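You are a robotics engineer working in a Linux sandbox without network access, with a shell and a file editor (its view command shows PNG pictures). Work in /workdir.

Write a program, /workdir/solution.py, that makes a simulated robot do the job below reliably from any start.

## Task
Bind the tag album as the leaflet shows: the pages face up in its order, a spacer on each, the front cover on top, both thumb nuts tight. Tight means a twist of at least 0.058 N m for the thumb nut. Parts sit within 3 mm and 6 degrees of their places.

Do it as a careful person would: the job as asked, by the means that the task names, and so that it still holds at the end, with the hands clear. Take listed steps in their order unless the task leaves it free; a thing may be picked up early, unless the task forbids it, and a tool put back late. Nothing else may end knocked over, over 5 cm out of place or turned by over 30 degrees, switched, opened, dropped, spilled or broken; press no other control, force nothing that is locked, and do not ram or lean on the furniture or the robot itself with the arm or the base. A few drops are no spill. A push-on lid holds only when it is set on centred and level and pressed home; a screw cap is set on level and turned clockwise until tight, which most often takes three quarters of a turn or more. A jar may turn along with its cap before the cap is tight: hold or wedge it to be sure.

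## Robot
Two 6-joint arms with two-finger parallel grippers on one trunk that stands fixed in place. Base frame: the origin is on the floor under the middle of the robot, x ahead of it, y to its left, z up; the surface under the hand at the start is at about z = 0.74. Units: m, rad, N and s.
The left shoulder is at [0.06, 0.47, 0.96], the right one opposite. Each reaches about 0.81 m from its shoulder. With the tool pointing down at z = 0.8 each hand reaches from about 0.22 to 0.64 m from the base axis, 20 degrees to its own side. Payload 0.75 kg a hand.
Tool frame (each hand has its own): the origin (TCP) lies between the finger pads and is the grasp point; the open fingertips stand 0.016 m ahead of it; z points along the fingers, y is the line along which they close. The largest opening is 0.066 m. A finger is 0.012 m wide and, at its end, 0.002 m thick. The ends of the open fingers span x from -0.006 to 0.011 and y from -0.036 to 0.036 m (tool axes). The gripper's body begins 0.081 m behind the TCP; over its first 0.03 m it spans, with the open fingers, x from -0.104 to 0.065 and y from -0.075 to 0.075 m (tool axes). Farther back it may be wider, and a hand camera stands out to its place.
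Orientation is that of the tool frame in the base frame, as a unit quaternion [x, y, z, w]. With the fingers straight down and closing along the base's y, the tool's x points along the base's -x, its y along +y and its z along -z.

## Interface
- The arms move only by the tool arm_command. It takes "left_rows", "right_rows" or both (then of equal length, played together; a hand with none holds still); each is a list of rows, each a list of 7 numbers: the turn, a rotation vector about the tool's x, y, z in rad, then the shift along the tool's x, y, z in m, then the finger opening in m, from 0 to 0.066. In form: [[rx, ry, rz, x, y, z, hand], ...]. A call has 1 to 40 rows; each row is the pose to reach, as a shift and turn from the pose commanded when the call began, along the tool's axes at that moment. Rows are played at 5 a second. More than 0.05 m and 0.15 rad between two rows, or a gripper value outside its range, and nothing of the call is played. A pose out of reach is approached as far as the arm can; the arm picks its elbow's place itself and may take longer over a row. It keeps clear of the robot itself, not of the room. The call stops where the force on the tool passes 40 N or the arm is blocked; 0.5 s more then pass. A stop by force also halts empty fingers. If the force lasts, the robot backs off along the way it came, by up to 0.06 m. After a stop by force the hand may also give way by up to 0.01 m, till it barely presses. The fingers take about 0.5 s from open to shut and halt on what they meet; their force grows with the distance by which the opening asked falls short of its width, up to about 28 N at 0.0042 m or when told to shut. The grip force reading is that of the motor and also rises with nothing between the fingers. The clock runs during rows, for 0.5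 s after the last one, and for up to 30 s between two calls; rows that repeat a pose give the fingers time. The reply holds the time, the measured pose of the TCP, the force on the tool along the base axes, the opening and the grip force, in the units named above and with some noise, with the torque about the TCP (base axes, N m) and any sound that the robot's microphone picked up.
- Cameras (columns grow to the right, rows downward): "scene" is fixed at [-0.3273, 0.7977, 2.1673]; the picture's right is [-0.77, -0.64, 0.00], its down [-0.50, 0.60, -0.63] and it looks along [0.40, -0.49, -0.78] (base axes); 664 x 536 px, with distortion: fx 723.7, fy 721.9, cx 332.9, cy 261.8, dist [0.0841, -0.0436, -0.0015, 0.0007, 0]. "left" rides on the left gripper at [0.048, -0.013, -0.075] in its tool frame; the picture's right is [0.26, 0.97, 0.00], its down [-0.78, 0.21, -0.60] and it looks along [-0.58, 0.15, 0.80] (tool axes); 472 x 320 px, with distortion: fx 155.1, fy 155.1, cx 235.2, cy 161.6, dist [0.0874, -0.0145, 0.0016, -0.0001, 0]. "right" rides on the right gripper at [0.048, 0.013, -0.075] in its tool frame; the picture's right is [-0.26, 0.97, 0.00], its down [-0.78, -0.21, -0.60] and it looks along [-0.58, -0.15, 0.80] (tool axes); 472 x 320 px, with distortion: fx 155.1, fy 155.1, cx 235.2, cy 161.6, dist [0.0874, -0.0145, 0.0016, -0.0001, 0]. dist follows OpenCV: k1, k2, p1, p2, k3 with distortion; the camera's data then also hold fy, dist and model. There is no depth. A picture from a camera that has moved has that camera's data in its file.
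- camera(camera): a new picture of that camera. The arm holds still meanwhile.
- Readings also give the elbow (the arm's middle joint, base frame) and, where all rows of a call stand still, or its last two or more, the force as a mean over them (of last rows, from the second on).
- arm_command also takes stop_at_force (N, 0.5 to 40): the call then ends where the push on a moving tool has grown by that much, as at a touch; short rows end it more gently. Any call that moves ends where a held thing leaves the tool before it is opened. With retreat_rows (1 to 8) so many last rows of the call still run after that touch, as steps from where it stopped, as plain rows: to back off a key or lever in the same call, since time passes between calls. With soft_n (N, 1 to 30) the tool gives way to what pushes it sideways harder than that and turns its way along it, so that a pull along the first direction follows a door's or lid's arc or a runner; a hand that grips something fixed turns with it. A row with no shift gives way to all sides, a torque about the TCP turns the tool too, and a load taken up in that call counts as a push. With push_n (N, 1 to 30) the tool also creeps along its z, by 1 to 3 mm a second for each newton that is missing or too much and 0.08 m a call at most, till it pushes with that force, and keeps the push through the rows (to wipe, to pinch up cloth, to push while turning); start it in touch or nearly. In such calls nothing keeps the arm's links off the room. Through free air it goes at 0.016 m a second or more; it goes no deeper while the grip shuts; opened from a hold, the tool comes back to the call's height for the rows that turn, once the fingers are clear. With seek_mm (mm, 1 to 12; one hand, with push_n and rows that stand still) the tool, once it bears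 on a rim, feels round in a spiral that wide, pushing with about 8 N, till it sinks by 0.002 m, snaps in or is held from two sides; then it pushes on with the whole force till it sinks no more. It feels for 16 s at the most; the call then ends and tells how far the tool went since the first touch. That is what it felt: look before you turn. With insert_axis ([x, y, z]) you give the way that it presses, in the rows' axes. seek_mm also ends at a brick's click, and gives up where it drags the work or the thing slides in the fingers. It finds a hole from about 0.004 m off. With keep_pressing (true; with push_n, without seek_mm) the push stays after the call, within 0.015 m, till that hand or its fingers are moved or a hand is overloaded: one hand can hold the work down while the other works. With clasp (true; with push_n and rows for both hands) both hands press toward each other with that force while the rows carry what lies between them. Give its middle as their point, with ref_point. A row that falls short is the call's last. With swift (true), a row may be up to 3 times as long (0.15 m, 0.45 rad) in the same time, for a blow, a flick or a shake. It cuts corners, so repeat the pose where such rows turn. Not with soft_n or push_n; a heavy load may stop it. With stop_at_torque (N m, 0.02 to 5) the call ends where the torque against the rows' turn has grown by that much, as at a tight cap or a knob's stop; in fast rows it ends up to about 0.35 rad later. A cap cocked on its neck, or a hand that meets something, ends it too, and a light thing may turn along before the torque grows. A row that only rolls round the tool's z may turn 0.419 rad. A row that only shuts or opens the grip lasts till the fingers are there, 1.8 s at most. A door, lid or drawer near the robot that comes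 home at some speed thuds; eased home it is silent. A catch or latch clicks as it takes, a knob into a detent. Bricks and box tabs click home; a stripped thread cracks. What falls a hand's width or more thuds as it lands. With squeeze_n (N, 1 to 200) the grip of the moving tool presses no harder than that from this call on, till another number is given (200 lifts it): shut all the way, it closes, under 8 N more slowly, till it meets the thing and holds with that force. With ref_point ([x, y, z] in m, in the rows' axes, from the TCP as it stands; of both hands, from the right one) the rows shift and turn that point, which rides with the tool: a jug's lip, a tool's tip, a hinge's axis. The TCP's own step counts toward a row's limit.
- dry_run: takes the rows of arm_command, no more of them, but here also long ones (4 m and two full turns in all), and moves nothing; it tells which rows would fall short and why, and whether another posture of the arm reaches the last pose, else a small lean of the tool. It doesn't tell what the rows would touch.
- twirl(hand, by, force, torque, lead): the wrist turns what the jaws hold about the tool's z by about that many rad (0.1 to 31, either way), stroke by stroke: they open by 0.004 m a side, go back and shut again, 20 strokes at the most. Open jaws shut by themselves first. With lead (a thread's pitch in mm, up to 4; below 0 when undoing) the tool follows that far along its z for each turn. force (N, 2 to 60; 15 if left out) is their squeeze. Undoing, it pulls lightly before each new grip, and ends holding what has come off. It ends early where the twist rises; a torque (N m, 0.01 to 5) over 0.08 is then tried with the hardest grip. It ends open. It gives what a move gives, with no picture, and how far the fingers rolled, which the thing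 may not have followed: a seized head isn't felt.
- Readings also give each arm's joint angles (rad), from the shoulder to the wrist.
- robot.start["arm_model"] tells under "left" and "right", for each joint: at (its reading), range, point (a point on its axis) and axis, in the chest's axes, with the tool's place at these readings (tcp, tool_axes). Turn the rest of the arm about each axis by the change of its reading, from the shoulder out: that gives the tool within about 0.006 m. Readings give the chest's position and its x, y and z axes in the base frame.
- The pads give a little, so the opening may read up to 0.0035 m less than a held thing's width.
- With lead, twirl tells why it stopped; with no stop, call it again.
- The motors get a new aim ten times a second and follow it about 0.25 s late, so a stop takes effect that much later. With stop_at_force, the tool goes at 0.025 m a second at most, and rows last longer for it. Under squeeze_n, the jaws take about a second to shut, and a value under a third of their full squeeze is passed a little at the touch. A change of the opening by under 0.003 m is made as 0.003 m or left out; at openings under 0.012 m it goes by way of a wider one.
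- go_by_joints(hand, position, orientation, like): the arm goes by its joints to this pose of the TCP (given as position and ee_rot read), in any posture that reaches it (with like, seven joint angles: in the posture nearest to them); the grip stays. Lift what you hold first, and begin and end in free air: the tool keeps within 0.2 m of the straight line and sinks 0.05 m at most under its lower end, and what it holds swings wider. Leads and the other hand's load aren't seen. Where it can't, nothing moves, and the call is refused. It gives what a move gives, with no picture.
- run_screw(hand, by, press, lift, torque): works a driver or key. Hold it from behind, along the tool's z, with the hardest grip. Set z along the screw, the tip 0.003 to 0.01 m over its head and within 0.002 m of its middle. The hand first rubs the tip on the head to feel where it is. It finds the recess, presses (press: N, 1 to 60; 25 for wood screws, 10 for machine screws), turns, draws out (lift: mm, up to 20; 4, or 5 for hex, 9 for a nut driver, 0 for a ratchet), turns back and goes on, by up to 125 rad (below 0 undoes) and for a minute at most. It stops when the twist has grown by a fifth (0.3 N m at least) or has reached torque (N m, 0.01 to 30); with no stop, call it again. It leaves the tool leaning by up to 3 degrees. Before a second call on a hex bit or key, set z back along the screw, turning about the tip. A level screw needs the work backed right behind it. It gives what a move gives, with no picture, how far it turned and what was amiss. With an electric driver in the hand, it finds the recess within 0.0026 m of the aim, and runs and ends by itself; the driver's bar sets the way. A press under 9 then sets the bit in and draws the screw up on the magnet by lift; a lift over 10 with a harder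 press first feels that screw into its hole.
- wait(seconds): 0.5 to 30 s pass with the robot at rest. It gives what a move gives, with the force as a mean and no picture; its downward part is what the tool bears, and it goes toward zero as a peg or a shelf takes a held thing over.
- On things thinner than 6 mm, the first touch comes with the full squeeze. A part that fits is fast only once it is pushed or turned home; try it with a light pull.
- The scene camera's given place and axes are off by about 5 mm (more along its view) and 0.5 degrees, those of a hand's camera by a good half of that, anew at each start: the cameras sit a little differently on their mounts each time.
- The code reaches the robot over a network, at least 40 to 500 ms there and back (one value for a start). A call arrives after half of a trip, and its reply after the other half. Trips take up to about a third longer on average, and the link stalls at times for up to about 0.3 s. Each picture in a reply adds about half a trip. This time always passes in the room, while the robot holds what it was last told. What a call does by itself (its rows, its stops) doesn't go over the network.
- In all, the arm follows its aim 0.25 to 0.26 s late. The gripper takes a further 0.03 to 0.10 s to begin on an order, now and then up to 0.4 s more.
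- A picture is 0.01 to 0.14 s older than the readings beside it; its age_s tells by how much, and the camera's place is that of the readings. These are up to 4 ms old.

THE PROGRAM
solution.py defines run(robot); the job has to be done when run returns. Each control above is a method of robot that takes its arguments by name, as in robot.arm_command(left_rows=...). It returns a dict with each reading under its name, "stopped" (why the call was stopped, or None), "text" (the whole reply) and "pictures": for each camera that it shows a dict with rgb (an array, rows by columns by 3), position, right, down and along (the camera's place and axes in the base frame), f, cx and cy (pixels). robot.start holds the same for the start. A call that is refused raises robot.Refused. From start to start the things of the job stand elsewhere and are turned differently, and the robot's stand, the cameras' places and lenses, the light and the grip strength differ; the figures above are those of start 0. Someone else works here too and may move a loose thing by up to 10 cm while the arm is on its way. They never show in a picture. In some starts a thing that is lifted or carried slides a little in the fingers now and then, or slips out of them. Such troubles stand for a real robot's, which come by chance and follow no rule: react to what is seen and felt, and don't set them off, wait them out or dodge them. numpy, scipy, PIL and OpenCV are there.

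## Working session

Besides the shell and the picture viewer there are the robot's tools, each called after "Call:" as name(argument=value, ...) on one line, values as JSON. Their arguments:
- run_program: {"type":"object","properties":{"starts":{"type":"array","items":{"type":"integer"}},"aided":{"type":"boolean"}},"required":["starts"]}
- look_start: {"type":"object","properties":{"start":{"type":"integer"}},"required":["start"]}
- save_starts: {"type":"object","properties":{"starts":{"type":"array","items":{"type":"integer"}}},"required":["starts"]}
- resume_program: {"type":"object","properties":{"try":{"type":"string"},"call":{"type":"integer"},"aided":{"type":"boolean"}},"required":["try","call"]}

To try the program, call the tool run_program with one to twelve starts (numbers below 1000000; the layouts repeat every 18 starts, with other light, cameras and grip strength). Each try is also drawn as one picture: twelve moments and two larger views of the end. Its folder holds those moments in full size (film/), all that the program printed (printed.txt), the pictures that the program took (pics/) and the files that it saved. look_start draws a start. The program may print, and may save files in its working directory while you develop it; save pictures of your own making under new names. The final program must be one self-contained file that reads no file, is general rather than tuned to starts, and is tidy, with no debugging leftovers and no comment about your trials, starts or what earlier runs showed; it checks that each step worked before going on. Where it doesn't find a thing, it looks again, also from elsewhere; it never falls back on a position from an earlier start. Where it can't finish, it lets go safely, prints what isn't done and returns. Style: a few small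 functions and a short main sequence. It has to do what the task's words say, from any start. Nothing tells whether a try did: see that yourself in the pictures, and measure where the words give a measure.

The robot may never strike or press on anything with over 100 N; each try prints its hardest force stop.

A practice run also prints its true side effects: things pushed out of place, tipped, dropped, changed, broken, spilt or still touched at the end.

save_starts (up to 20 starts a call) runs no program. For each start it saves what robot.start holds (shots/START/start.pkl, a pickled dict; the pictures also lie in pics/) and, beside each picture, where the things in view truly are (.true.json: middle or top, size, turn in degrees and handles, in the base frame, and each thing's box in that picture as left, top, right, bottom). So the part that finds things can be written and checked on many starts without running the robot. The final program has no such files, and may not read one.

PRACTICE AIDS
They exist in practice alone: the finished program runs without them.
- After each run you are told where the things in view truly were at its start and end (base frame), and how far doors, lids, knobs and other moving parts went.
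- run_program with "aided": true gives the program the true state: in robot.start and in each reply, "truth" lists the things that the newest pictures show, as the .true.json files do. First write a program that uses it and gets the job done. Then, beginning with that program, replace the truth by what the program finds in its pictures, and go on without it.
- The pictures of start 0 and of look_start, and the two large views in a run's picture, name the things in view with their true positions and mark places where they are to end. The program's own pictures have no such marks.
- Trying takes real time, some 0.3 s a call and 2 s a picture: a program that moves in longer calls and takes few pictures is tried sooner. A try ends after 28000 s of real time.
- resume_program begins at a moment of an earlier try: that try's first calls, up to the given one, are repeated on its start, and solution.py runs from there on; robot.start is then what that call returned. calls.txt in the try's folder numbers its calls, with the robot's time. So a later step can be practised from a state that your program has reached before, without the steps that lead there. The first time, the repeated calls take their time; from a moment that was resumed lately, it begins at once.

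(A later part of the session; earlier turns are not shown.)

```bash
cd /workdir; ls; cat src/h_bind.py; cat exp3.py; cat t68.py
```

```text
R.txt
__pycache__
ba.pkl
ba.py
build.py
cases.pkl
col.pkl
ctl.py
dbg.py
dev.py
ds.py
ed.py
ev.sh
ev2.sh
exp1.py
exp2.py
exp3.py
face.pkl
final.py
final_045.py
fv.py
kin.py
lib.py
main_dev.py
mk.sh
mont.py
pics
plot.py
runs
shots
solution.py
src
src_035
src_043
src_048
start0
sv.pkl
t1.py
t1.txt
t10.py
t11.py
t12.py
t13.py
t14.py
t15.py
t16.py
t17.py
t18.py
t19.py
t2.py
t20.py
t21.py
t22.py
t23.py
t24.py
t25.py
t26.py
t27.py
t28.py
t29.py
t3.py
t30.py
t31.py
t32.py
t33.py
t34.py
t35.py
t36.py
t37.py
t38.py
t39.py
t4.py
t40.py
t41.py
t42.py
t43.py
t44.py
t45.py
t46.py
t47.py
t48.py
t49.py
t5.py
t50.py
t51.py
t52.py
t53.py
t54.py
t55.py
t56.py
t57.py
t58.py
t59.py
t6.py
t60.py
t61.py
t62.py
t63.py
t64.py
t65.py
t66.py
t67.py
t68.py
t7.py
t8.py
t9.py
tv.sh
v
v1.py
vis0.py


# ---------------------------------------------------------------- binding

FENCE = hold_at(0.125, -0.003, -0.5, 0.42, -0.009)
STROKE = np.pi / 2
LEANS = (0, 0.15, 0.3)


def on_nut(y, turn):
    """Tool pose round a nut, turned from the middle of a stroke, where the fingers stand clear of the other post."""
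    return hold_at(0, 0.043, turn - np.pi / 2, y=y, pad=MM)


def handy(world, T, lean):
    """Whether the helper has the album's free end and the worker its spine, both leaning by that much."""
    jobs = [(world.helper, FENCE), (world.helper, hold_at(0, 0.003, 0, lean))]
    jobs += [(world.worker, hold_at(0.025 + ASIDE, 0.003, 0, -lean))]
    jobs += [(world.worker, tool) for y in (-0.02, 0.02) for tool in (hold_at(0, 0.04, 0, y=y), on_nut(y, 0))]
    return heading(T) > 0 and all(reaches(arm, T @ tool) for arm, tool in jobs)


def roomy(world, T):
    """Whether the fingers that will steady an album at this pose stand clear of the boards."""
    tips = np.concatenate([finger[:4] for finger in fingers(OPEN)])
    return apart(carry(T @ FENCE, tips) * (1, 1, 0), world.boards, 0.022)


def work_site(world):
    """The handy place that the album is most easily brought to."""
    for lean in LEANS:
        for spot in islice(spots(world, world.album, np.arange(0.7, 1.8, 0.2), (0.3, -0.02, 1.5)), 100):
            if roomy(world, spot) and all(handy(world, pose((0.005, y, 0)) @ spot, lean) for y in (-0.005, 0.005)):
                return spot
    raise Trouble("there is no room to work on the album")


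def lay_out(world, leans=LEANS):
    """Brings the album to where both hands can work on it, unless they can with one of these leans."""
    album = world.album
    for _ in range(5):
        if album.pose is None:
            find(world, album)
        if any(handy(world, album.pose, lean) for lean in leans):
            return
        site = work_site(world)
        note('site', twist(site))
        arm, _ = fetch(world, album, site, False)
        set_down(world, arm, album, site)
        leans = LEANS
        if album.pose is not None and not look(world, arm, album):
            find(world, album)
    raise Trouble("the album cannot be brought within reach")


def aim_at_posts(world, arm, thing, seat):
    """Holds a thing beside the posts and measures both in one picture. Tells whether both are there."""
    seen = True
    for _ in range(5):
        before, close = world.album.pose, seen
        height, distance, reach = (0.008, ASIDE, 0.012) if close else (0.03, 0.028, 0.025)
        aim = aside(before @ up(height) @ seat @ inv(arm.held()), distance)
        if arm.eased(aim) is None:
            return False
        if norm(arm.hand()[:2, 3] - aim[:2, 3]) > 0.03:
            arm.move(up(0.015) @ aim)
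        arm.move(aim, pace=0.01)
        view = world.view(arm)
        if not in_hand(arm, view, thing):
            return False
        seen = world.see_album(arm, view, reach)
        note('album moved', seen, twist(inv(before) @ world.album.pose) * 1e3)
        settled = norm(twist(inv(aim) @ arm.hand())[:3]) + norm(twist(inv(before) @ world.album.pose)[:3]) < 0.006
        if seen == close and (settled or not seen):
            break
    return seen


def sunk(world, arm, thing, goal, depth):
    """Sinks a held part that far over the posts. Tells whether a picture then shows it there."""
    held, doubt = arm.held(), 0.0025 if thing.shape in (SPACER, NUT) else 0.0012
    arm.glide(goal, held, depth, 1.1 * MM)
    if not in_hand(arm, world.view(arm), thing):
        return False
    note('depth', depth * 1e3, arm.miss(goal, arm.held()) * 1e3, twist(inv(held) @ arm.held()) * 1e3)
    return arm.miss(goal, arm.held())[2] < doubt - depth and norm(twist(inv(held) @ arm.held())[3:]) < 0.4


def lower(world, arm, thing, goal):
    """Takes a held part from above the posts' tips to its rest. One that catches bends the grip and is eased back."""
    top, unbent = world.stack[-1], arm.load
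    tips = -carry(inv(arm.held()), TIPS)[2] - thing.shape.thick
    gap = POST - top.height - max(0.5 * MM, tips + 0.002 - SPACER.thick * (top.shape is SPACER))

    def slide(*depths):
        arm.load = unbent
        for depth in depths:
            arm.move(up(-depth) @ goal @ inv(arm.held()), pace=0.004)
        note('low', depths[-1] * 1e3, arm.miss(goal, arm.held()) * 1e3)
        return arm.miss(goal, arm.held())[2] < 0.005 - depths[-1]

    arm.move(up(0.01) @ goal @ inv(arm.held()), pace=0.01)
    if sunk(world, arm, thing, goal, 0.003) and sunk(world, arm, thing, goal, 0.0065 if thing.shape is NUT else 0.008):
        for _ in range(4):
            if thing.shape is NUT or (sunk(world, arm, thing, goal, min(gap, 0.017))
                                      and (gap < 0.017 or slide(*np.unique([min(gap, 0.032), gap])))):
                return True
            note('EASE BACK')
            slide(0.005)
            if not in_hand(arm, world.view(arm), thing):
                break
    note('PULL OUT')
    slide(-0.014)
    return False


def thread(world, arm, thing, seat):
    """Puts a held part over the posts and lowers it. Tells whether it is on them."""
    with suppress(Trouble):
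        for _ in range(8):
            if not aim_at_posts(world, arm, thing, seat):
                break
            if lower(world, arm, thing, world.album.pose @ seat):
                return True
    return False


def put_on(world, thing, y, height):
    """Fetches a part and leaves it on the posts. If that fails, it goes back and the album is sought anew."""
    for _ in range(5):
        arm, turn = fetch(world, thing, world.album.pose @ pose((0, y, height)), True)
        if thread(world, arm, thing, pose((0, y, POST + thing.shape.thick)) @ turn):
            let_go(arm, 0.027 if thing.shape is NUT else OPEN)
            return arm
        note('NOT THREADED', thing.name)
        set_down(world, arm, *arm.taken)
        find(world, world.album)
        lay_out(world)
    raise Trouble(f"the {thing.name} does not go on")


def inspect(world, arm):
    """Looks at the album from where the hand is, and if need be from over its spine. Tells whether it is as expected."""
    for x, z in ((None, None), (0.03, 0.1), (0.05, 0.075)):
        tool = arm.hand() if x is None else world.album.pose @ hold_at(x, z)
        if arm.plan(tool) is not None:
            arm.move(tool)
            if look(world, arm, world.album):
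                return True
    return False


def add_layer(world, thing):
    album = world.album
    for _ in range(3):
        lay_out(world)
        height = world.stack[-1].height + thing.shape.thick
        arm = put_on(world, thing, 0, height)
        thing.base, thing.below, thing.height = album, world.top_leaf(), height
        world.stack.append(thing)
        if inspect(world, arm):
            return
        note('NOT SEATED', thing.name)
        thing.base, thing.below, thing.height = world.stack.pop(), None, 0.0
    raise Trouble(f"the {thing.name} does not lie on the stack")


# ---------------------------------------------------------------- the nuts

TIGHT = 0.11  # the 0.058 N m asked for, the wrist's own friction and a margin


def fence(world, arm):
    """Stands a finger on the table beside the album's free end, so that the album cannot turn along with a nut."""
    album = world.album
    make_way(world, arm)
    arm.grip = OPEN
    arm.move(album.pose @ hold_at(0.075, 0.075, -0.5, 0.25))
    if not look(world, arm, album):
        return False
    for height in (0.06, 0.014):
        arm.move(up(height) @ album.pose @ FENCE)
    arm.glide(album.pose, inv(FENCE), MM)
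    arm.relax()
    note('fence', arm.miss(album.pose, inv(FENCE)) * 1e3)
    return arm.miss(album.pose, inv(FENCE))[2] < BOARD - TABLE + 0.004


def on_flats(arm):
    return 0.0145 < arm.width < 0.02


def stroke(arm, twists):
    """Turns the gripped nut on, in short steps where it resists, and notes its twist after each."""
    angle = 0.0
    while angle < STROKE and on_flats(arm) and np.mean(twists[-4:]) < TIGHT:
        step = 0.11 if twists[-1] > 0.6 * TIGHT else min(0.4, STROKE + 0.03 - angle)
        arm.command([(0, 0, step * share, 0, 0, 0) for share in (0.5, 1)])
        twists.append(-arm.forward(arm.q)[:3, 2] @ arm.reading("ft_torque"))
        angle += step
    return angle


def screw_down(world, y):
    """Turns a nut stroke by stroke. Gives the angle that the fingers have turned if it has become tight."""
    arm, start = world.worker, world.album.pose @ on_nut(y, STROKE / 2)
    twists, angle = [0.0] * 4, 0.0
    for _ in range(45):
        back = twist(inv(arm.hand()) @ start)
        arm.command([(0, 0, back[5] * share, *0.4 * back[:3]) for share in np.linspace(0, 1, 6)])
        arm.fingers_to(0.0, 200)
        if not angle and MM < arm.width < 0.007:
            world.bare.insert(0, y)
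        n = len(twists); w = arm.width
        angle += stroke(arm, twists)
        note('stroke', round(np.degrees(angle)), back[:3] * 1e3, w * 1e3, arm.width * 1e3, np.array(twists[n:] + [0]))
        tight, lost = np.mean(twists[-4:]) >= TIGHT, not on_flats(arm)
        arm.fingers_to(0.027); probe(arm, 0, max(twists[n:] + [0]) > 0.085 or tight or lost or angle < 2)
        if tight or lost:
            return angle if tight else None
    return None


def tighten(world, y):
    """One hand keeps the album from turning while the other screws down the nut on a post."""
    album, helper, worker, angle = world.album, world.helper, world.worker, None
    if not inspect(world, worker):
        find(world, album)
    lay_out(world)
    if fence(world, helper):
        worker.grip = 0.027
        if close_in(world, worker, album, on_nut(y, -STROKE / 2), (0.06, 0.022)):
            worker.relax(); probe(worker, 0, True)
            angle = screw_down(world, y)
        rise(worker, 0.86)
        for shift in ((0.002, -0.012, 0.004), (0.02, 0, 0.02)):
            helper.move(pose(carry(flat(yaw=heading(album.pose)), np.array(shift))) @ helper.hand())
    park(helper)
    note('tighten', y, angle)
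    return angle


def fasten(world, nut):
    y = world.bare[0]
    for _ in range(5):
        if y in world.bare:
            put_on(world, nut, y, POST + 0.007)
            world.bare.remove(y)
        if tighten(world, y):
            return
    raise Trouble("a thumb nut is not tight")


def even_up(world):
    """Each nut presses the stack away from under the other, so they take turns till both are tight at once."""
    y, firm = -0.017, 0
    for _ in range(8):
        angle = tighten(world, y)
        if angle:
            y, firm = -y, firm + 1 if angle < STROKE else 0
        if firm == 2:
            return
    raise Trouble("the thumb nuts do not stay tight")
import sys,os,glob
sys.path.insert(0,'/workdir')
from dev import *
from lib import *
import lib
def run(robot):
    now=robot.start; robot=Logged(robot); S=os.getcwd().split('start')[-1].split('_')[0]
    W=restore(robot,sorted(glob.glob(f'/workdir/runs/04[678]_start{S}/snap_10.pkl'))[-1])
    for a in W.arms: a.read(now)
    try:
        for i in (12,13): fasten(W,W.things[i]); snap(W,i)
        even_up(W); print('DONE')
    except Exception: print(traceback.format_exc()[-400:])
    withdraw(W); robot.save()
"""twist readings and true nut angles while tightening"""
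import glob,re,sys
for f in sorted(sum((glob.glob(f'runs/{r}*/trace.txt') for r in sys.argv[1:]),[])):
    print(f[5:17]); out=[]; last=''
    for l in open(f).read().split('\n'):
        if l.startswith('stroke'):
            t=eval(l[l.rindex('['):])[:-1]; w=l[l.index(']')+1:l.rindex('[')].split()
            last='%s(%s)%s'%(l.split()[1],' '.join('%.0f'%(100*x) for x in t),'' if 14.5<float(w[1])<20 else 'LOST')
        if 'PROBE' in l:
            z=sorted(zip(re.findall(r'\(\[([\d.]+),',l),re.findall(r'\], ([\d.]+)\)',l))); m=re.search(r'alb \[([\d.]+), (-?[\d.]+)\] (-?[\d.]+)',l)
            out.append(last+' <%.0f,%.0f,%.0f '%(1e3*float(m[1]),1e3*float(m[2]),float(m[3]))+'/'.join(str(round(float(a))) for _,a in z)+'>'); last=''
        if l.startswith('tighten'): print('  ',l[8:13],out[0] if len(out)>3 else '',' '.join(out[-3:])); out=[]
        if l.startswith(('site','find')): print('  ',l)
```

```bash
cd /workdir; sh mk.sh; cp exp3.py solution.py; cat src/d_arm.py; cat src/z_main.py; cat src/m_dbg.py; cat build.py; ls runs | tail -5
```

```text
# ---------------------------------------------------------------- the arms

JOINTS, STEERING = [0, 1, 3, 4, 5, 6], [0, 1, 4, 5]
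DROOP = np.array([0, -12, 4, 0, -4, 0]) * 1e-3
FRICTION = np.array([2.5, 17, 8.5, 3, 3.5, 3.5]) * 1e-3
DOWN = np.diag([-1.0, 1, -1, 1])
OPEN, TRUNK = 0.066, 0.14
# errors of an arm: joint zeros, sag under its weight, local remainder, camera mount
ERRORS = np.r_[0.02, 0.02, 0.02, 0.04, 0.04, 0.05, 0.04, 0.04, 0.05, [0.0012] * 3, [0.005] * 3, [0.004] * 3, [0.005] * 3]
LOCAL = slice(9, 15)


class Trouble(Exception):
    """A step that cannot be done."""


class Arm:
    """Joint readings on one side, true poses on the other, and the errors that lie between them."""

    def __init__(self, robot, side, errors):
        self.robot, self.side, self.errors = robot, side, errors
        start, model = robot.start, robot.start["arm_model"][side]
        self.rest, self.limits, self.axes, self.points = (np.array(model[key])[JOINTS]
                                                          for key in ("at", "range", "axis", "point"))
        self.points += start["chest position"]
        self.axes /= norm(self.axes, axis=1)[:, None]
        self.tool = pose(np.add(model["tcp"], start["chest position"]),
                         Rotation.from_matrix(np.transpose(model["tool_axes"])).as_rotvec())
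        self.lead, self.friction, self.grip, self.load = DROOP.copy(), FRICTION.copy(), OPEN, None
        self.read(start)
        shot = start["pictures"][side]
        lens = pose(shot["position"], Rotation.from_matrix(np.c_[shot["right"], shot["down"], shot["along"]]).as_rotvec())
        self.lens = inv(self.forward(self.q)) @ lens

    def forward(self, q):
        T = np.eye(4)
        for axis, point, angle in zip(self.axes, self.points, q - self.rest):
            joint = pose(turn=axis * angle)
            joint[:3, 3] = point - joint[:3, :3] @ point
            T = T @ joint
        return T @ self.tool

    def hand(self, q=None, errors=None):
        """True pose of the tool."""
        q, e = self.q if q is None else q, self.errors if errors is None else errors
        upper, fore, tool = np.sin(np.cumsum(q[[1, 2, 4]]) + (0.2, 0, 0)) * (0.3, 0.3, 0.2)
        bend = e[:6].copy()
        bend[[1, 2, 4]] += e[6:9] * (upper + 0.6 * fore + 0.25 * tool - 0.35, fore + 0.4 * tool - 0.25, tool)
        T = self.forward(q + bend)
        return pose(T[:3, 3] + e[9:12], e[12:15]) @ pose(-T[:3, 3]) @ T

    def mount(self, errors=None):
        e = self.errors if errors is None else errors
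        return pose(e[15:18]) @ self.lens @ pose(turn=e[18:21])

    def before(self, errors=None):
        """Turns poses in the room into poses before the camera."""
        return inv(self.hand(errors=errors) @ self.mount(errors))

    def held(self):
        """Pose of the held thing in the tool's frame. It is kept as the camera saw it."""
        return self.mount() @ self.load

    def solve(self, goal, q, model=None):
        model, q = model or self.hand, np.array(q, float)
        for _ in range(25):
            miss, J = slope(lambda d: twist(inv(goal) @ model(q + d)), 6)
            step = np.linalg.solve(J.T @ J + 1e-7 * np.eye(6), J.T @ miss)
            q -= step / max(1, 2 * np.abs(step).max())
            if np.abs(miss).max() < 1e-3:
                break
        return q

    def reading(self, key):
        return self.reply[f"{self.side}_{key}"]

    def read(self, reply):
        self.reply = reply
        told = pose(self.reading("position"), Rotation.from_quat(self.reading("ee_rot")).as_rotvec())
        self.q = self.solve(told, np.array(self.reading("joint angles"))[JOINTS], self.forward)
        self.width = self.reading("width")

    def plan(self, goal, spare=0.0):
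        """Joint readings for a true pose, or None if it is out of reach or leaves less to spare at the limits."""
        wrist = carry(goal, np.array([0, 0, -0.2])) - self.points[1]
        if norm(wrist) > 0.612 - 0.06 * spare or carry(goal, PALM)[:, 0].min() < TRUNK + 0.05 * spare:
            return None
        bearing = np.arctan2(wrist[1], wrist[0]) * self.axes[0, 2]
        seed = np.array([bearing, 0.5, 1.5, 0, 1.1, 0])
        seed[5] = -heading(inv(self.hand(seed)) @ goal)
        q = self.solve(goal, seed)
        q[5] = (q[5] + np.pi) % (2 * np.pi) - np.pi
        inside = (np.minimum(q - self.limits[:, 0], self.limits[:, 1] - q) > 0.04 + 0.4 * spare).all()
        return q if inside and q[2] > 0.35 + spare and q[4] > 0.1 + spare and norm(twist(inv(goal) @ self.hand(q))) < 1e-3 else None

    def eased(self, goal):
        """Joint readings for a true pose, with the tool leaning a little where it must, or None."""
        across = np.cross((0, 0, 1), goal[:3, 3] - self.points[1])
        tips = carry(goal, TIPS)
        for lean in (0, -0.04, 0.04, -0.08, 0.08, -0.15, 0.15):
            q = self.plan(pose(tips, lean * across / norm(across)) @ pose(-tips) @ goal)
            if q is not None:
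                return q
        return None

    def command(self, rows, **options):
        reply = self.robot.arm_command(**{self.side + "_rows": [[*map(float, row), self.grip] for row in rows]}, **options)
        self.read(reply)
        return reply["stopped"]

    def drive(self, path, pace=0.004):
        """Follows joint readings. Before a joint sets off, its aim takes up the friction that it has to overcome."""
        start, last, lead, way = self.q, self.q, self.lead, np.zeros(6)
        band = self.friction * (1, 0.4 + 0.85 * np.sin(path[-1][1] + 0.2), 1, 1, 1, 1)
        aims = [last + lead]
        for q in path:
            moving = np.abs(q - last) > 4e-4
            way = np.where(moving, np.sign(q - last), way)
            lead, before, last = np.where(moving, DROOP + way * band, lead), last, np.where(moving, q, last)
            for aim in [before + lead, last + lead][len(aims) > 1:]:
                step = twist(inv(self.forward(aims[-1])) @ self.forward(aim))
                rows = max(norm(step[:3]) / min(0.045, 1.5 * pace), norm(step[3:]) / 0.14)
                aims += list(np.linspace(aims[-1], aim, 2 + int(rows))[1:])
        aims += aims[-1:] * 2
        for first in range(0, len(aims) - 1, 30):
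            base = inv(self.forward(aims[first]))
            stopped = self.command([np.roll(twist(base @ self.forward(aim)), 3) for aim in aims[first + 1:first + 31]])
            if stopped:
                self.lead = DROOP.copy()
                return stopped
        turned = (way * (self.lead - DROOP) < 0) & (np.abs(last - start) < 0.1)
        self.friction = np.clip(self.friction + 0.15 * turned * way * (last - self.q), FRICTION * 0.4, FRICTION * 1.8)
        moved = way * (self.q - start) > 1e-3
        self.lead = np.where(moved, lead, np.clip(aims[-1] - self.q, DROOP - band, DROOP + band))
        return None

    def move(self, goal, pace=0.025):
        """Takes the tool to a true pose along a straight line, slowing down towards the end."""
        here, end = self.hand()[:3, 3], self.eased(goal)
        if end is None:
            raise Trouble(f"the {self.side} hand cannot reach {goal[:3, 3].round(3)}")
        goal = self.hand(end)
        length = norm(goal[:3, 3] - here) + 1e-6
        longest, shares = min(pace / length, 0.12 / (np.abs(end - self.q).max() + 1e-6)), [1.0]
        while shares[0] > 0:
            shares.insert(0, shares[0] - min(longest, 0.003 / length + 0.7 * (1 - shares[0])))
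        path = []
        for share in shares[1:]:
            q = self.q + share * (end - self.q)
            T = self.hand(q)
            T[:3, 3] = here + share * (goal[:3, 3] - here)
            path.append(self.solve(T, q))
        return self.drive(path, min(pace, 0.004 + length / 4))

    def miss(self, goal, held, q=None):
        """How far something held is from a level goal: along the room's axes, and about the vertical."""
        T = self.hand(q) @ held
        return np.r_[T[:3, 3] - goal[:3, 3], heading(T @ inv(goal))]

    def sink(self, goal, held, depth):
        """A short step down that steers towards the line over a goal. The elbow, which sticks, is left alone."""
        miss, J = slope(lambda d: self.miss(goal, held, self.q + d), 6)
        step = np.zeros(6)
        step[STEERING] = np.linalg.solve(J[:, STEERING], -np.r_[0.65 * miss[:2], depth, 0.5 * miss[3]])
        return self.drive([self.q + step])

    def glide(self, goal, held, depth, within=0.003):
        """Sinks until something held is that far below a goal or goes no deeper. Astray, it does not pass the goal."""
        stalls = 0
        for _ in range(30):
            miss = self.miss(goal, held)
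            note('   glide', miss * 1e3)
            if miss[2] < -depth or stalls > 2 or self.reading("wrist_force")[2] > 10:
                return
            if norm(miss[:2]) > within and 0 < miss[2] < 0.004:
                self.sink(goal, held, -0.004 * (miss[2] < 1.2 * MM))
            else:
                self.sink(goal, held, min(0.0025, miss[2] + depth + 0.0012))
                stalls = stalls + 1 if miss[2] - 0.5 * MM < self.miss(goal, held)[2] < 0.003 else 0

    def relax(self):
        """Aims at the middle of the joints' dead bands, where the arm does not creep."""
        step = twist(inv(self.forward(self.q + self.lead)) @ self.forward(self.q + DROOP))
        self.command([np.roll(step, 3)] * 2)
        self.lead = DROOP.copy()

    def holding(self):
        return self.load is not None and self.width > MM

    def fingers_to(self, opening, squeeze=12):
        self.grip = opening
        self.command(np.zeros((3, 6)), squeeze_n=squeeze)


def run(robot):
    world = World(robot, parts())
    try:
        survey(world)
        lay_out(world, LEANS[:1])
        for thing in world.things[1:]:
            (fasten if thing.shape is NUT else add_layer)(world, thing)
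        even_up(world)
    except (Trouble, robot.Refused) as trouble:
        missing = [thing.name for thing in world.things if thing not in world.stack and thing.shape is not NUT]
        print(f"Stopped: {trouble}. Not done: {', '.join(missing + ['tightening the thumb nuts'])}.")
    withdraw(world)


TRACE = []
def note(*a):
    f = lambda x: round(float(x), 2) if isinstance(x, (float, np.floating)) else np.round(x, 2 if np.abs(x).max() < 3.2 else 1).tolist() if isinstance(x, np.ndarray) else x
    TRACE.append(' '.join(str(f(x)) for x in a))
def dbg(tag, world, view):
    if world is not None:
        l = world.last
        note('  see', tag, np.array(world.score), l and l[0] and l[0][3], l and l[0] and twist(inv(l[1]) @ l[0][0]) * 1e3)
    FITS.append((tag, view.shot['rgb'], getattr(view, 'last', None), len(TRACE)))
FITS = []
def probe(arm, k, force):
    if k % 6 == 1 or force:
        T = arm.robot.camera(camera=arm.side).get('truth') or []
        T = [t for t in T if abs(t['centre'][1]) < 0.13 and t['centre'][2] > 0.765]; b = [t for t in T if 'cover' in t['name'] and 'board' not in t['name']]
        if b: note('   PROBE', k, 'alb', b[0]['centre'][:2], b[0]['yaw'], [(t['centre'], (t['yaw'] - b[0]['yaw']) % 360) for t in T if 'nut' in t['name']])
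"""Builds final.py: the sources without the development hooks."""
import glob,re
s=''.join(open(f).read() for f in sorted(glob.glob('/workdir/src/[a-lz]_*.py')))
out=[]
for l in s.split('\n'):
    t=l.strip()
    if re.match(r'(note|dbg|probe)\(|self\.(last|score) = ',t): continue
    l=re.sub(r'; (dbg|note|probe)\(.*\)$','',l)
    out.append(l)
s='\n'.join(out)
s=s.replace('''        ok = self.see(arm, view, top, reach)
        if not ok:''','''        if not self.see(arm, view, top, reach):''').replace('found, score, support = view.locate','found, _, support = view.locate')
assert not re.search(r'\b(note|dbg|probe)\(',s)
open('/workdir/final.py','w').write(s); compile(s,'final','exec'); print(len(s.split('\n')),'lines')
048_start309
048_start330
049_start302
050_start229
051_start229
```

Call:
resume_program(try="046_start117", call=542, aided=true)

```text
start 117: the program crashed; ended at 2021 s after 630 calls; force stops 0; side effects: none; picture: runs/052_start117/film.png
truly, at the start (base frame, m): back cover middle [0.423, -0.061, 0.767], turned -99.0 degrees; album page middle [0.507, 0.239, 0.76], turned -91.0 degrees; spine spacer middle [0.304, 0.113, 0.758], turned -91.0 degrees; album page middle [0.3, -0.385, 0.76], turned -87.0 degrees; spine spacer middle [0.404, 0.111, 0.758], turned -91.0 degrees; album page middle [0.307, 0.243, 0.76], turned -91.0 degrees; spine spacer middle [0.504, 0.109, 0.758], turned -91.0 degrees; album page middle [0.4, -0.38, 0.76], turned -87.0 degrees; spine spacer middle [0.293, -0.256, 0.758], turned -87.0 degrees; album page middle [0.407, 0.241, 0.76], turned -91.0 degrees; spine spacer middle [0.393, -0.25, 0.758], turned -87.0 degrees; front cover middle [0.499, -0.375, 0.757], turned -87.0 degrees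; thumb nut middle [0.468, -0.251, 0.755], turned 93.0 degrees; thumb nut middle [0.52, -0.249, 0.755], turned 93.0 degrees; page board middle [0.406, 0.206, 0.748], turned -91.0 degrees; cover board middle [0.398, -0.345, 0.748], turned -87.0 degrees
truly, at the end (base frame, m): back cover middle [0.303, -0.001, 0.767], turned 72.0 degrees; album page middle [0.304, -0.002, 0.746], turned 72.0 degrees; spine spacer middle [0.285, -0.056, 0.748], turned -108.0 degrees; album page middle [0.303, -0.001, 0.754], turned 72.0 degrees; spine spacer middle [0.285, -0.055, 0.763], turned -107.0 degrees; album page middle [0.304, -0.002, 0.761], turned 72.0 degrees; spine spacer middle [0.285, -0.055, 0.778], turned -108.0 degrees; album page middle [0.301, -0.001, 0.769], turned 73.0 degrees; spine spacer middle [0.284, -0.055, 0.77], turned -107.0 degrees; album page middle [0.304, -0.001, 0.776], turned 71.0 degrees; spine spacer middle [0.286, -0.056, 0.755], turned -108.0 degrees; front cover middle [0.302, -0.001, 0.782], turned 72.0 degrees; thumb nut middle [0.269, -0.05, 0.79], turned 128.0 degrees; thumb nut middle [0.302, -0.06, 0.79], turned 124.0 degrees; page board middle [0.41, 0.215, 0.748], turned -93.0 degrees; linen tray middle [0.575, 0.465, 0.76], turned -90.0 degrees
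DONE
Traceback (most recent call last):
  File "solution.py", line 14, in run
    withdraw(W); robot.save()
    ^^^^^^^^
NameError: name 'withdraw' is not defined
```

```bash
cd /workdir; grep -n "def withdraw" -r src src_048; cat mk.sh; cat main_dev.py; cat dev.py; ls runs/052_start117
```

```text
src_048/h_bind.py:262:def withdraw(world):
cat src/[a-m]_*.py > lib.py
import sys
sys.path.insert(0,'/workdir')
from dev import *
from lib import *
def run(robot):
    robot=Logged(robot); W=None; t0=time.process_time()
    try:
        W=World(robot,parts()); survey(W); snap(W,'survey')
        lay_out(W,LEANS[:1]); snap(W,'laid'); tr(robot)
        T=W.things
        for i,t in enumerate(T[1:12]):
            add_layer(W,t); snap(W,i); tr(robot)
        for i in (12,13):
            fasten(W,T[i]); snap(W,i); tr(robot)
        even_up(W); tr(robot)
        print('DONE')
    except Exception: note(traceback.format_exc()); print(traceback.format_exc()[-150:])
    try: withdraw(W)
    except Exception: print(traceback.format_exc()[-150:])
    print('cpu',round(time.process_time()-t0)); robot.save()
import pickle, numpy as np, traceback, time
import lib
class Logged:
    """Development proxy: records every call and reply."""
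    def __init__(s,robot):
        s._r=robot; s.start=robot.start; s.Refused=robot.Refused; s.log=[('start',{},s._clean(robot.start))]; s.n=0
    def _clean(s,r):
        return {k:(v if k!='pictures' else {a:dict(b) for a,b in v.items()}) for k,v in r.items()}
    def __getattr__(s,n):
        if n.startswith('__'): raise AttributeError(n)
        f=getattr(s._r,n)
        def g(**k):
            r=f(**k); c=s._clean(r); s.n+=1
            if r.get('stopped'): lib.note('STOPPED',len(s.log),r['stopped'])
            s.log.append((n,k,c)); return r
        return g
    def save(s):
        pickle.dump(s.log,open('log.pkl','wb')); pickle.dump(lib.FITS,open('fits.pkl','wb'))
        open('trace.txt','w').write('\n'.join(lib.TRACE)+'\n')
def snap(W,name):
    d=dict(spread=W.spread,boards=W.boards,bare=W.bare,edge=W.edge,leaflet=W.leaflet,stack=[W.things.index(t) for t in W.stack],start=W.robot.log[0][2],
      things=[(t.pose,W.things.index(t.base),t.height) for t in W.things],
      arms=[{k:v for k,v in a.__dict__.items() if k not in('robot','taken')} for a in W.arms])
    pickle.dump(d,open(f'snap_{name}.pkl','wb')); lib.note('SNAP',name,'log',len(W.robot.log)-1,'clock',W.robot.log[-1][2].get('clock'))
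def restore(robot,path):
    d=pickle.load(open(path,'rb')); robot.start=d['start']; robot.log[0]=('start',{},d['start'])
    W=lib.World(robot,lib.parts()); W.spread,W.boards,W.edge=d['spread'],d['boards'],d['edge']
    W.bare=sorted(d.get('bare',W.bare)); W.leaflet=d.get('leaflet',0.7)
    W.stack=[W.things[i] for i in d['stack']]
    for t,(p,b,h) in zip(W.things,d['things']): t.pose,t.base,t.height=p,W.things[b],h
    for i,t in enumerate(W.stack[1:],1): t.below=[l for l in W.stack[:i] if l.shape is not lib.SPACER][-1]
    for a,x in zip(W.arms,d['arms']): a.__dict__.update(x)
    return W
def tr(robot,names=('back cover',)):
    T=robot.log[-1][2].get('truth') or []
    lib.note('   TRUTH',[(t['name'][-6:],t['centre'],t['yaw'],t['tilt']) for t in T if abs(t['centre'][1])<0.13 and 'board' not in t['name']])
calls.txt
film
film.png
pics
printed.txt
snap_12.pkl
snap_13.pkl
solution.py
```

```bash
cd /workdir; sed -n '185,290p' src_048/h_bind.py; diff <(grep -h "^def \|^class " src/*.py | sort) <(grep -h "^def \|^class " src_048/*.py | sort)
```

```text
    note('fence', arm.miss(album.pose, inv(FENCE)) * 1e3)
    return arm.miss(album.pose, inv(FENCE))[2] < BOARD - TABLE + 0.004


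def roll(arm, angle, step, shift=(0, 0, 0), pause=0, **options):
    angles = np.r_[np.zeros(pause), np.linspace(0, angle, 2 + int(abs(angle) / step))]
    return arm.command([(0, 0, a, *shift) for a in angles], **options)


def on_flats(arm):
    return 0.0145 < arm.width < 0.02


def resists(arm, angle):
    """Turns the nut between the fingers. Tells whether its twist, counted from standstill, stops them."""
    stopped = roll(arm, angle, 0.14, pause=3, stop_at_torque=TIGHT)
    return "torque" in (stopped or "") and on_flats(arm)


def screw_down(world, y, stroke):
    """Turns a nut stroke by stroke. Gives the number of strokes if it has become tight."""
    arm, start = world.worker, world.album.pose @ on_nut(y, stroke / 2)
    for count in range(1, 45):
        back = twist(inv(arm.hand()) @ start)
        roll(arm, back[5], 0.4, 0.4 * back[:3])
        arm.fingers_to(0.0, 200)
        note('stroke', count, back[:3] * 1e3, arm.width * 1e3)
        if count == 1 and MM < arm.width < 0.007:
            world.bare.insert(0, y)
        tight = on_flats(arm) and resists(arm, stroke) and resists(arm, 0.3)
        lost = not on_flats(arm)
        arm.fingers_to(0.027); probe(arm, count, tight or lost or stroke < 1)
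        if tight or lost:
            return None if lost else count
    return None


def tighten(world, y, stroke):
    """One hand keeps the album from turning while the other screws down the nut on a post."""
    album, helper, worker, count = world.album, world.helper, world.worker, None
    if not inspect(world, worker):
        find(world, album)
        lay_out(world)
    if fence(world, helper):
        worker.grip = 0.027
        if close_in(world, worker, album, on_nut(y, -stroke / 2), (0.06, 0.022)):
            worker.relax()
            count = screw_down(world, y, stroke)
        rise(worker, 0.86)
        helper.move(pose(carry(flat(yaw=heading(album.pose)), np.array([0.02, -0.008, 0.02]))) @ helper.hand())
    park(helper)
    note('tighten', y, count)
    return count


def fasten(world, nut):
    y = world.bare[0]
    for _ in range(5):
        if y in world.bare:
            put_on(world, nut, y, POST + 0.007)
            world.bare.remove(y)
        if tighten(world, y, STROKE):
            return
    raise Trouble("a thumb nut is not tight")


def even_up(world):
    """Each nut presses the stack away from under the other, so they take turns till one is tight at once."""
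    y = -0.017
    for _ in range(8):
        count = tighten(world, y, STROKE / 2)
        if count == 1:
            return
        y = -y if count else y
    raise Trouble("the thumb nuts do not stay tight")


def withdraw(world):
    """Puts back whatever is still held and takes both hands clear."""
    for arm in world.arms:
        with suppress(Trouble, world.robot.Refused):
            if arm.load is not None:
                set_down(world, arm, *arm.taken)
            arm.fingers_to(OPEN)
            park(arm)
51a52
> def resists(arm, angle):
52a54
> def roll(arm, angle, step, shift=(0, 0, 0), pause=0, **options):
57c59
< def screw_down(world, y):
---
> def screw_down(world, y, stroke):
63d64
< def stroke(arm, twists):
68c69
< def tighten(world, y):
---
> def tighten(world, y, stroke):
71a73
> def withdraw(world):
```

```bash
cd /workdir; (echo; echo; sed -n '262,290p' src_048/h_bind.py) >> src/h_bind.py; tail -22 src/h_bind.py; sh mk.sh; python3 -m pyflakes lib.py 2>&1 | head
```

```text
def even_up(world):
    """Each nut presses the stack away from under the other, so they take turns till both are tight at once."""
    y, firm = -0.017, 0
    for _ in range(8):
        angle = tighten(world, y)
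        if angle:
            y, firm = -y, firm + 1 if angle < STROKE else 0
        if firm == 2:
            return
    raise Trouble("the thumb nuts do not stay tight")


def withdraw(world):
    """Puts back whatever is still held and takes both hands clear."""
    for arm in world.arms:
        with suppress(Trouble, world.robot.Refused):
            if arm.load is not None:
                set_down(world, arm, *arm.taken)
            arm.fingers_to(OPEN)
            park(arm)
python3.13: No module named pyflakes
```

Call:
resume_program(try="046_start117", call=542, aided=true)

```text
start 117: the program ran to its end; ended at 1658 s after 377 calls; force stops 0; side effects: none; picture: runs/053_start117/film.png
truly, at the start (base frame, m): back cover middle [0.423, -0.061, 0.767], turned -99.0 degrees; album page middle [0.507, 0.239, 0.76], turned -91.0 degrees; spine spacer middle [0.304, 0.113, 0.758], turned -91.0 degrees; album page middle [0.3, -0.385, 0.76], turned -87.0 degrees; spine spacer middle [0.404, 0.111, 0.758], turned -91.0 degrees; album page middle [0.307, 0.243, 0.76], turned -91.0 degrees; spine spacer middle [0.504, 0.109, 0.758], turned -91.0 degrees; album page middle [0.4, -0.38, 0.76], turned -87.0 degrees; spine spacer middle [0.293, -0.256, 0.758], turned -87.0 degrees; album page middle [0.407, 0.241, 0.76], turned -91.0 degrees; spine spacer middle [0.393, -0.25, 0.758], turned -87.0 degrees; front cover middle [0.499, -0.375, 0.757], turned -87.0 degrees; thumb nut middle [0.468, -0.251, 0.755], turned 93.0 degrees; thumb nut middle [0.52, -0.249, 0.755], turned 93.0 degrees; page board middle [0.406, 0.206, 0.748], turned -91.0 degrees; cover board middle [0.398, -0.345, 0.748], turned -87.0 degrees
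truly, at the end (base frame, m): back cover middle [0.297, -0.004, 0.767], turned 89.0 degrees; album page middle [0.296, -0.004, 0.746], turned 90.0 degrees; spine spacer middle [0.295, -0.061, 0.748], turned -90.0 degrees; album page middle [0.295, -0.004, 0.754], turned 90.0 degrees; spine spacer middle [0.295, -0.061, 0.763], turned -90.0 degrees; album page middle [0.296, -0.004, 0.761], turned 90.0 degrees; spine spacer middle [0.295, -0.061, 0.778], turned -91.0 degrees; album page middle [0.294, -0.004, 0.769], turned 90.0 degrees; spine spacer middle [0.294, -0.061, 0.77], turned -90.0 degrees; album page middle [0.297, -0.004, 0.776], turned 88.0 degrees; spine spacer middle [0.296, -0.061, 0.755], turned -90.0 degrees; front cover middle [0.295, -0.004, 0.782], turned 89.0 degrees; thumb nut middle [0.271, -0.084, 0.747], turned 142.0 degrees; thumb nut middle [0.312, -0.061, 0.79], turned 158.0 degrees; cover board middle [0.398, -0.345, 0.748], turned -87.0 degrees; page board middle [0.41, 0.212, 0.748], turned -92.0 degrees
rn = fetch(world, thing, world.album.pose @ pose((0, y, height)), True)
                ~~~~~^^^^^^^^^^^^^^^^^^^^^^^^^^^^^^^^^^^^^^^^^^^^^^^^^^^^^^^^^^^^^
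  File "/workdir/lib.py", line 960, in fetch
    find(world, thing)
    ~~~~^^^^^^^^^^^^^^
  File "/workdir/lib.py", line 744, in find
    raise Trouble(f"the {thing.name} is nowhere to be seen")
lib.Trouble: the thumb nut is nowhere to be seen
```

Call:
resume_program(try="048_start301", call=582, aided=true)

```text
start 301: the program ran to its end; ended at 2315 s after 609 calls; force stops 0; side effects: none; picture: runs/054_start301/film.png
truly, at the start (base frame, m): back cover middle [0.488, -0.025, 0.767], turned 173.0 degrees; album page middle [0.526, 0.291, 0.76], turned -91.0 degrees; spine spacer middle [0.323, 0.166, 0.758], turned -91.0 degrees; album page middle [0.325, -0.33, 0.76], turned -90.0 degrees; spine spacer middle [0.423, 0.163, 0.758], turned -91.0 degrees; album page middle [0.326, 0.296, 0.76], turned -91.0 degrees; spine spacer middle [0.523, 0.161, 0.758], turned -91.0 degrees; album page middle [0.425, -0.33, 0.76], turned -90.0 degrees; spine spacer middle [0.325, -0.2, 0.758], turned -90.0 degrees; album page middle [0.426, 0.293, 0.76], turned -91.0 degrees; spine spacer middle [0.425, -0.2, 0.758], turned -90.0 degrees; front cover middle [0.525, -0.33, 0.757], turned -90.0 degrees; thumb nut middle [0.516, -0.191, 0.755], turned 89.0 degrees; thumb nut middle [0.552, -0.205, 0.755], turned 90.0 degrees; page board middle [0.425, 0.258, 0.748], turned -91.0 degrees; cover board middle [0.425, -0.295, 0.748], turned -90.0 degrees
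truly, at the end (base frame, m): back cover middle [0.33, 0.039, 0.767], turned 61.0 degrees; album page middle [0.33, 0.038, 0.746], turned 61.0 degrees; album page middle [0.329, 0.039, 0.754], turned 62.0 degrees; album page middle [0.329, 0.04, 0.761], turned 62.0 degrees; album page middle [0.33, 0.039, 0.769], turned 61.0 degrees; album page middle [0.331, 0.039, 0.776], turned 60.0 degrees; front cover middle [0.33, 0.04, 0.781], turned 61.0 degrees; thumb nut middle [0.288, -0.002, 0.79], turned 50.0 degrees; thumb nut middle [0.318, -0.019, 0.79], turned -106.0 degrees; cover board middle [0.425, -0.295, 0.748], turned -90.0 degrees; page board middle [0.425, 0.258, 0.748], turned -91.0 degrees; tea towel middle [0.626, 0.517, 0.761], its own corners [[0.507, 0.588, 0.747], [0.507, 0.432, 0.759], [0.743, 0.446, 0.747], [0.743, 0.587, 0.747]], 32% lying open; linen tray middle [0.625, 0.515, 0.76], turned -90.0 degrees
DONE
```

Call:
resume_program(try="047_start348", call=685, aided=true)

```text
start 348: the program ran to its end; ended at 2261 s after 739 calls; force stops 0; side effects: none; picture: runs/055_start348/film.png
truly, at the start (base frame, m): back cover middle [0.512, -0.055, 0.767], turned -58.0 degrees; album page middle [0.599, 0.259, 0.76], turned -86.0 degrees; spine spacer middle [0.409, 0.116, 0.758], turned -86.0 degrees; album page middle [0.375, -0.377, 0.76], turned -89.0 degrees; spine spacer middle [0.509, 0.123, 0.758], turned -86.0 degrees; album page middle [0.4, 0.246, 0.76], turned -86.0 degrees; spine spacer middle [0.608, 0.13, 0.758], turned -86.0 degrees; album page middle [0.475, -0.376, 0.76], turned -89.0 degrees; spine spacer middle [0.373, -0.247, 0.758], turned -89.0 degrees; album page middle [0.5,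 0.252, 0.76], turned -86.0 degrees; spine spacer middle [0.473, -0.246, 0.758], turned -89.0 degrees; front cover middle [0.575, -0.375, 0.757], turned -89.0 degrees; thumb nut middle [0.548, -0.25, 0.755], turned 91.0 degrees; thumb nut middle [0.607, -0.27, 0.755], turned -147.0 degrees; cover board middle [0.474, -0.341, 0.748], turned -89.0 degrees; page board middle [0.502, 0.218, 0.748], turned -86.0 degrees
truly, at the end (base frame, m): back cover middle [0.395, -0.008, 0.767], turned 74.0 degrees; album page middle [0.395, -0.009, 0.746], turned 74.0 degrees; spine spacer middle [0.379, -0.063, 0.755], turned -106.0 degrees; album page middle [0.395, -0.008, 0.754], turned 74.0 degrees; spine spacer middle [0.379, -0.063, 0.777], turned -107.0 degrees; album page middle [0.395, -0.008, 0.761], turned 73.0 degrees; spine spacer middle [0.378, -0.063, 0.763], turned 73.0 degrees; album page middle [0.395, -0.008, 0.769], turned 73.0 degrees; spine spacer middle [0.378, -0.063, 0.77], turned 73.0 degrees; album page middle [0.395, -0.008, 0.776], turned 73.0 degrees; spine spacer middle [0.379, -0.063, 0.748], turned 74.0 degrees; front cover middle [0.394, -0.007, 0.781], turned 74.0 degrees; thumb nut middle [0.395, -0.068, 0.79], turned -85.0 degrees; thumb nut middle [0.363, -0.058, 0.79], turned 166.0 degrees; cover board middle [0.474, -0.341, 0.748], turned -89.0 degrees; page board middle [0.523, 0.229, 0.748], turned -83.0 degrees
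DONE
```

```bash
cd /workdir; python3 t68.py 053 054 055
```

```text
053_start117
   -0.02  <291,-7,95 91> 917(10 -1 3 5 7) <296,-4,90 267> 1375(5 -2 5 9 3 6) <296,-4,89 173> 2203(4 7 7 5 7 14 21) <296,-3,88 69>
   0.02    <296,-3,88 69> 0()LOST <297,-4,89 69>
   find thumb nut False 0.01
   find thumb nut False 0.01
   find thumb nut False 0.01
   find thumb nut False 0.01
   find thumb nut False 0.02
   find thumb nut False 0.02
   find thumb nut False 0.12
   find thumb nut False 0.12
   find thumb nut False 0.04
   find thumb nut False 0.13
   find thumb nut False 0.02
   find thumb nut False 0.16
   find thumb nut False 0.12
   find thumb nut False 0.24
054_start301
   -0.02  <319,35,87 86> 2292(6 6 9 8 1 6) <325,39,79 345> 2384(8 6 7 8 7 12 7 7 7 2) <326,37,80 259> 2455(4 8 9 11 9 24) <325,37,79 192>
   0.02    <324,38,79 94/193> 92(5 5 6 0) <328,37,75 7/193> 2288(1 2 12 15 14 19) <328,37,74 349/193>
   -0.02   <327,37,74 350/193> 29(27 29) <329,41,65 350/193>
   0.02    <329,41,65 350/193> 52(17 6 25) <330,39,61 349/193>
055_start348
   -0.02  <370,4,89 94> 2017(9 -0 3 5 -0) <369,6,91 284> 2384(7 5 3 8 7 6 10) <374,8,84 297> 2444(7 6 10 10 11 12 15) <375,7,85 238>
   0.02   <374,7,85 203/238> 92(4 -1 0 5) <370,7,84 114/241> 2292(4 4 0 15) <378,5,79 120/241> 2311(11 17 19) <378,5,79 108/241>
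   -0.02   <378,5,79 108/241> 90(8 11 10 7 9 6 8 7 3)LOST <380,-11,78 108/201>
   -0.02   <380,-11,78 108/201> 52(18 6 3)LOST <388,-9,82 108/201>
   -0.02   <388,-9,82 108/201> 36(16 15 15) <393,-8,79 108/201>
   0.02    <393,-8,79 108/201> 42(13 13 9 12) <395,-8,74 92/201>
```

```bash
cd /workdir; grep -v "glide" runs/053_start117/trace.txt | awk '/tighten/{c++} c>=1' | cut -c1-220 | head -90
```

```text
tighten -0.02 38.45
SNAP 12 log 271 clock 1437.8
plan thumb nut right 0.02 [0.0, 0.0, 0.0] False
  see thumb nut [1.0, 0.91] 1.0 [0.2, -0.09, -0.07, -0.02, -0.11, -0.68]
  see thumb nut [1.0, 0.87] 0.97 [0.01, -0.18, 0.15, -0.08, 0.32, -1.58]
  see thumb nut [1.0, 0.79] 0.88 [-0.71, 0.1, 0.62, -0.33, 0.37, -1.46]
  see thumb nut [1.0, 0.76] 0.86 [0.41, -0.11, 0.14, 0.39, -0.17, -2.36]
take thumb nut right [1.8, 0.5, 0.2, -4.9, 6.4, -2.9]
width 17.1
in hand thumb nut 0.94 [-0.09, 0.51, -0.48, -0.14, 0.41, 0.43]
in hand thumb nut 0.88 [0.64, 0.85, -3.0, -1.08, -1.73, 0.76]
  see top [0.5, 0.68] 0.79 [2.4, 0.6, 0.1, 1.4, 5.4, -76.2]
  see posts [0.5, 0.68] 0.75 [-0.3, 0.0, -0.1, -0.3, -0.4, 7.8]
album moved True [1.7, 0.6, -0.0, 0.0, 0.0, -62.5]
in hand thumb nut 0.94 [2.6, -0.1, -7.7, -1.1, 1.4, 1.3]
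depth 3.0 [1.4, 1.5, -8.9, -1.8] [2.0, -1.0, -4.7, -0.0, 3.1, 0.6]
in hand thumb nut 0.94 [2.3, -0.0, -6.9, -1.2, 3.7, 1.4]
depth 6.5 [1.3, 1.2, -8.1, -1.7] [-0.31, 0.13, 0.79, -0.07, 2.35, 0.12]
  see top [0.95, 0.77] 0.72 [0.9, 0.6, -0.4, -0.2, 21.7, -13.6]
  see top [0.85, 0.57] 0.91 [0.7, 0.2, 0.7, 1.8, 3.6, -1.0]
fence [0.51, -1.05, 1.38, 0.9]
  see top [0.55, 0.82] 0.97 [0.1, -0.2, -0.6, -0.5, 8.2, -5.9]
  see top [0.5, 0.58] 0.96 [-0.2, -0.1, 0.1, -5.0, 9.1, -3.8]
  see top [0.45, 0.55] 0.99 [-0.6, -0.3, -0.2, -8.2, 5.7, -1.6]
   PROBE 0 alb [0.296, -0.003] 88.0 [([0.312, -0.061, 0.79], 69.0)]
stroke 0 [0.02, -0.58, 0.16] 3.4 3.4 [0]
   PROBE 0 alb [0.297, -0.004] 89.0 [([0.312, -0.061, 0.79], 69.0)]
tighten 0.02 None
find thumb nut False 0.01
find thumb nut False 0.01
find thumb nut False 0.01
find thumb nut False 0.01
find thumb nut False 0.02
find thumb nut False 0.02
find thumb nut False 0.12
find thumb nut False 0.12
find thumb nut False 0.04
find thumb nut False 0.13
find thumb nut False 0.02
find thumb nut False 0.16
find thumb nut False 0.12
find thumb nut False 0.24
```

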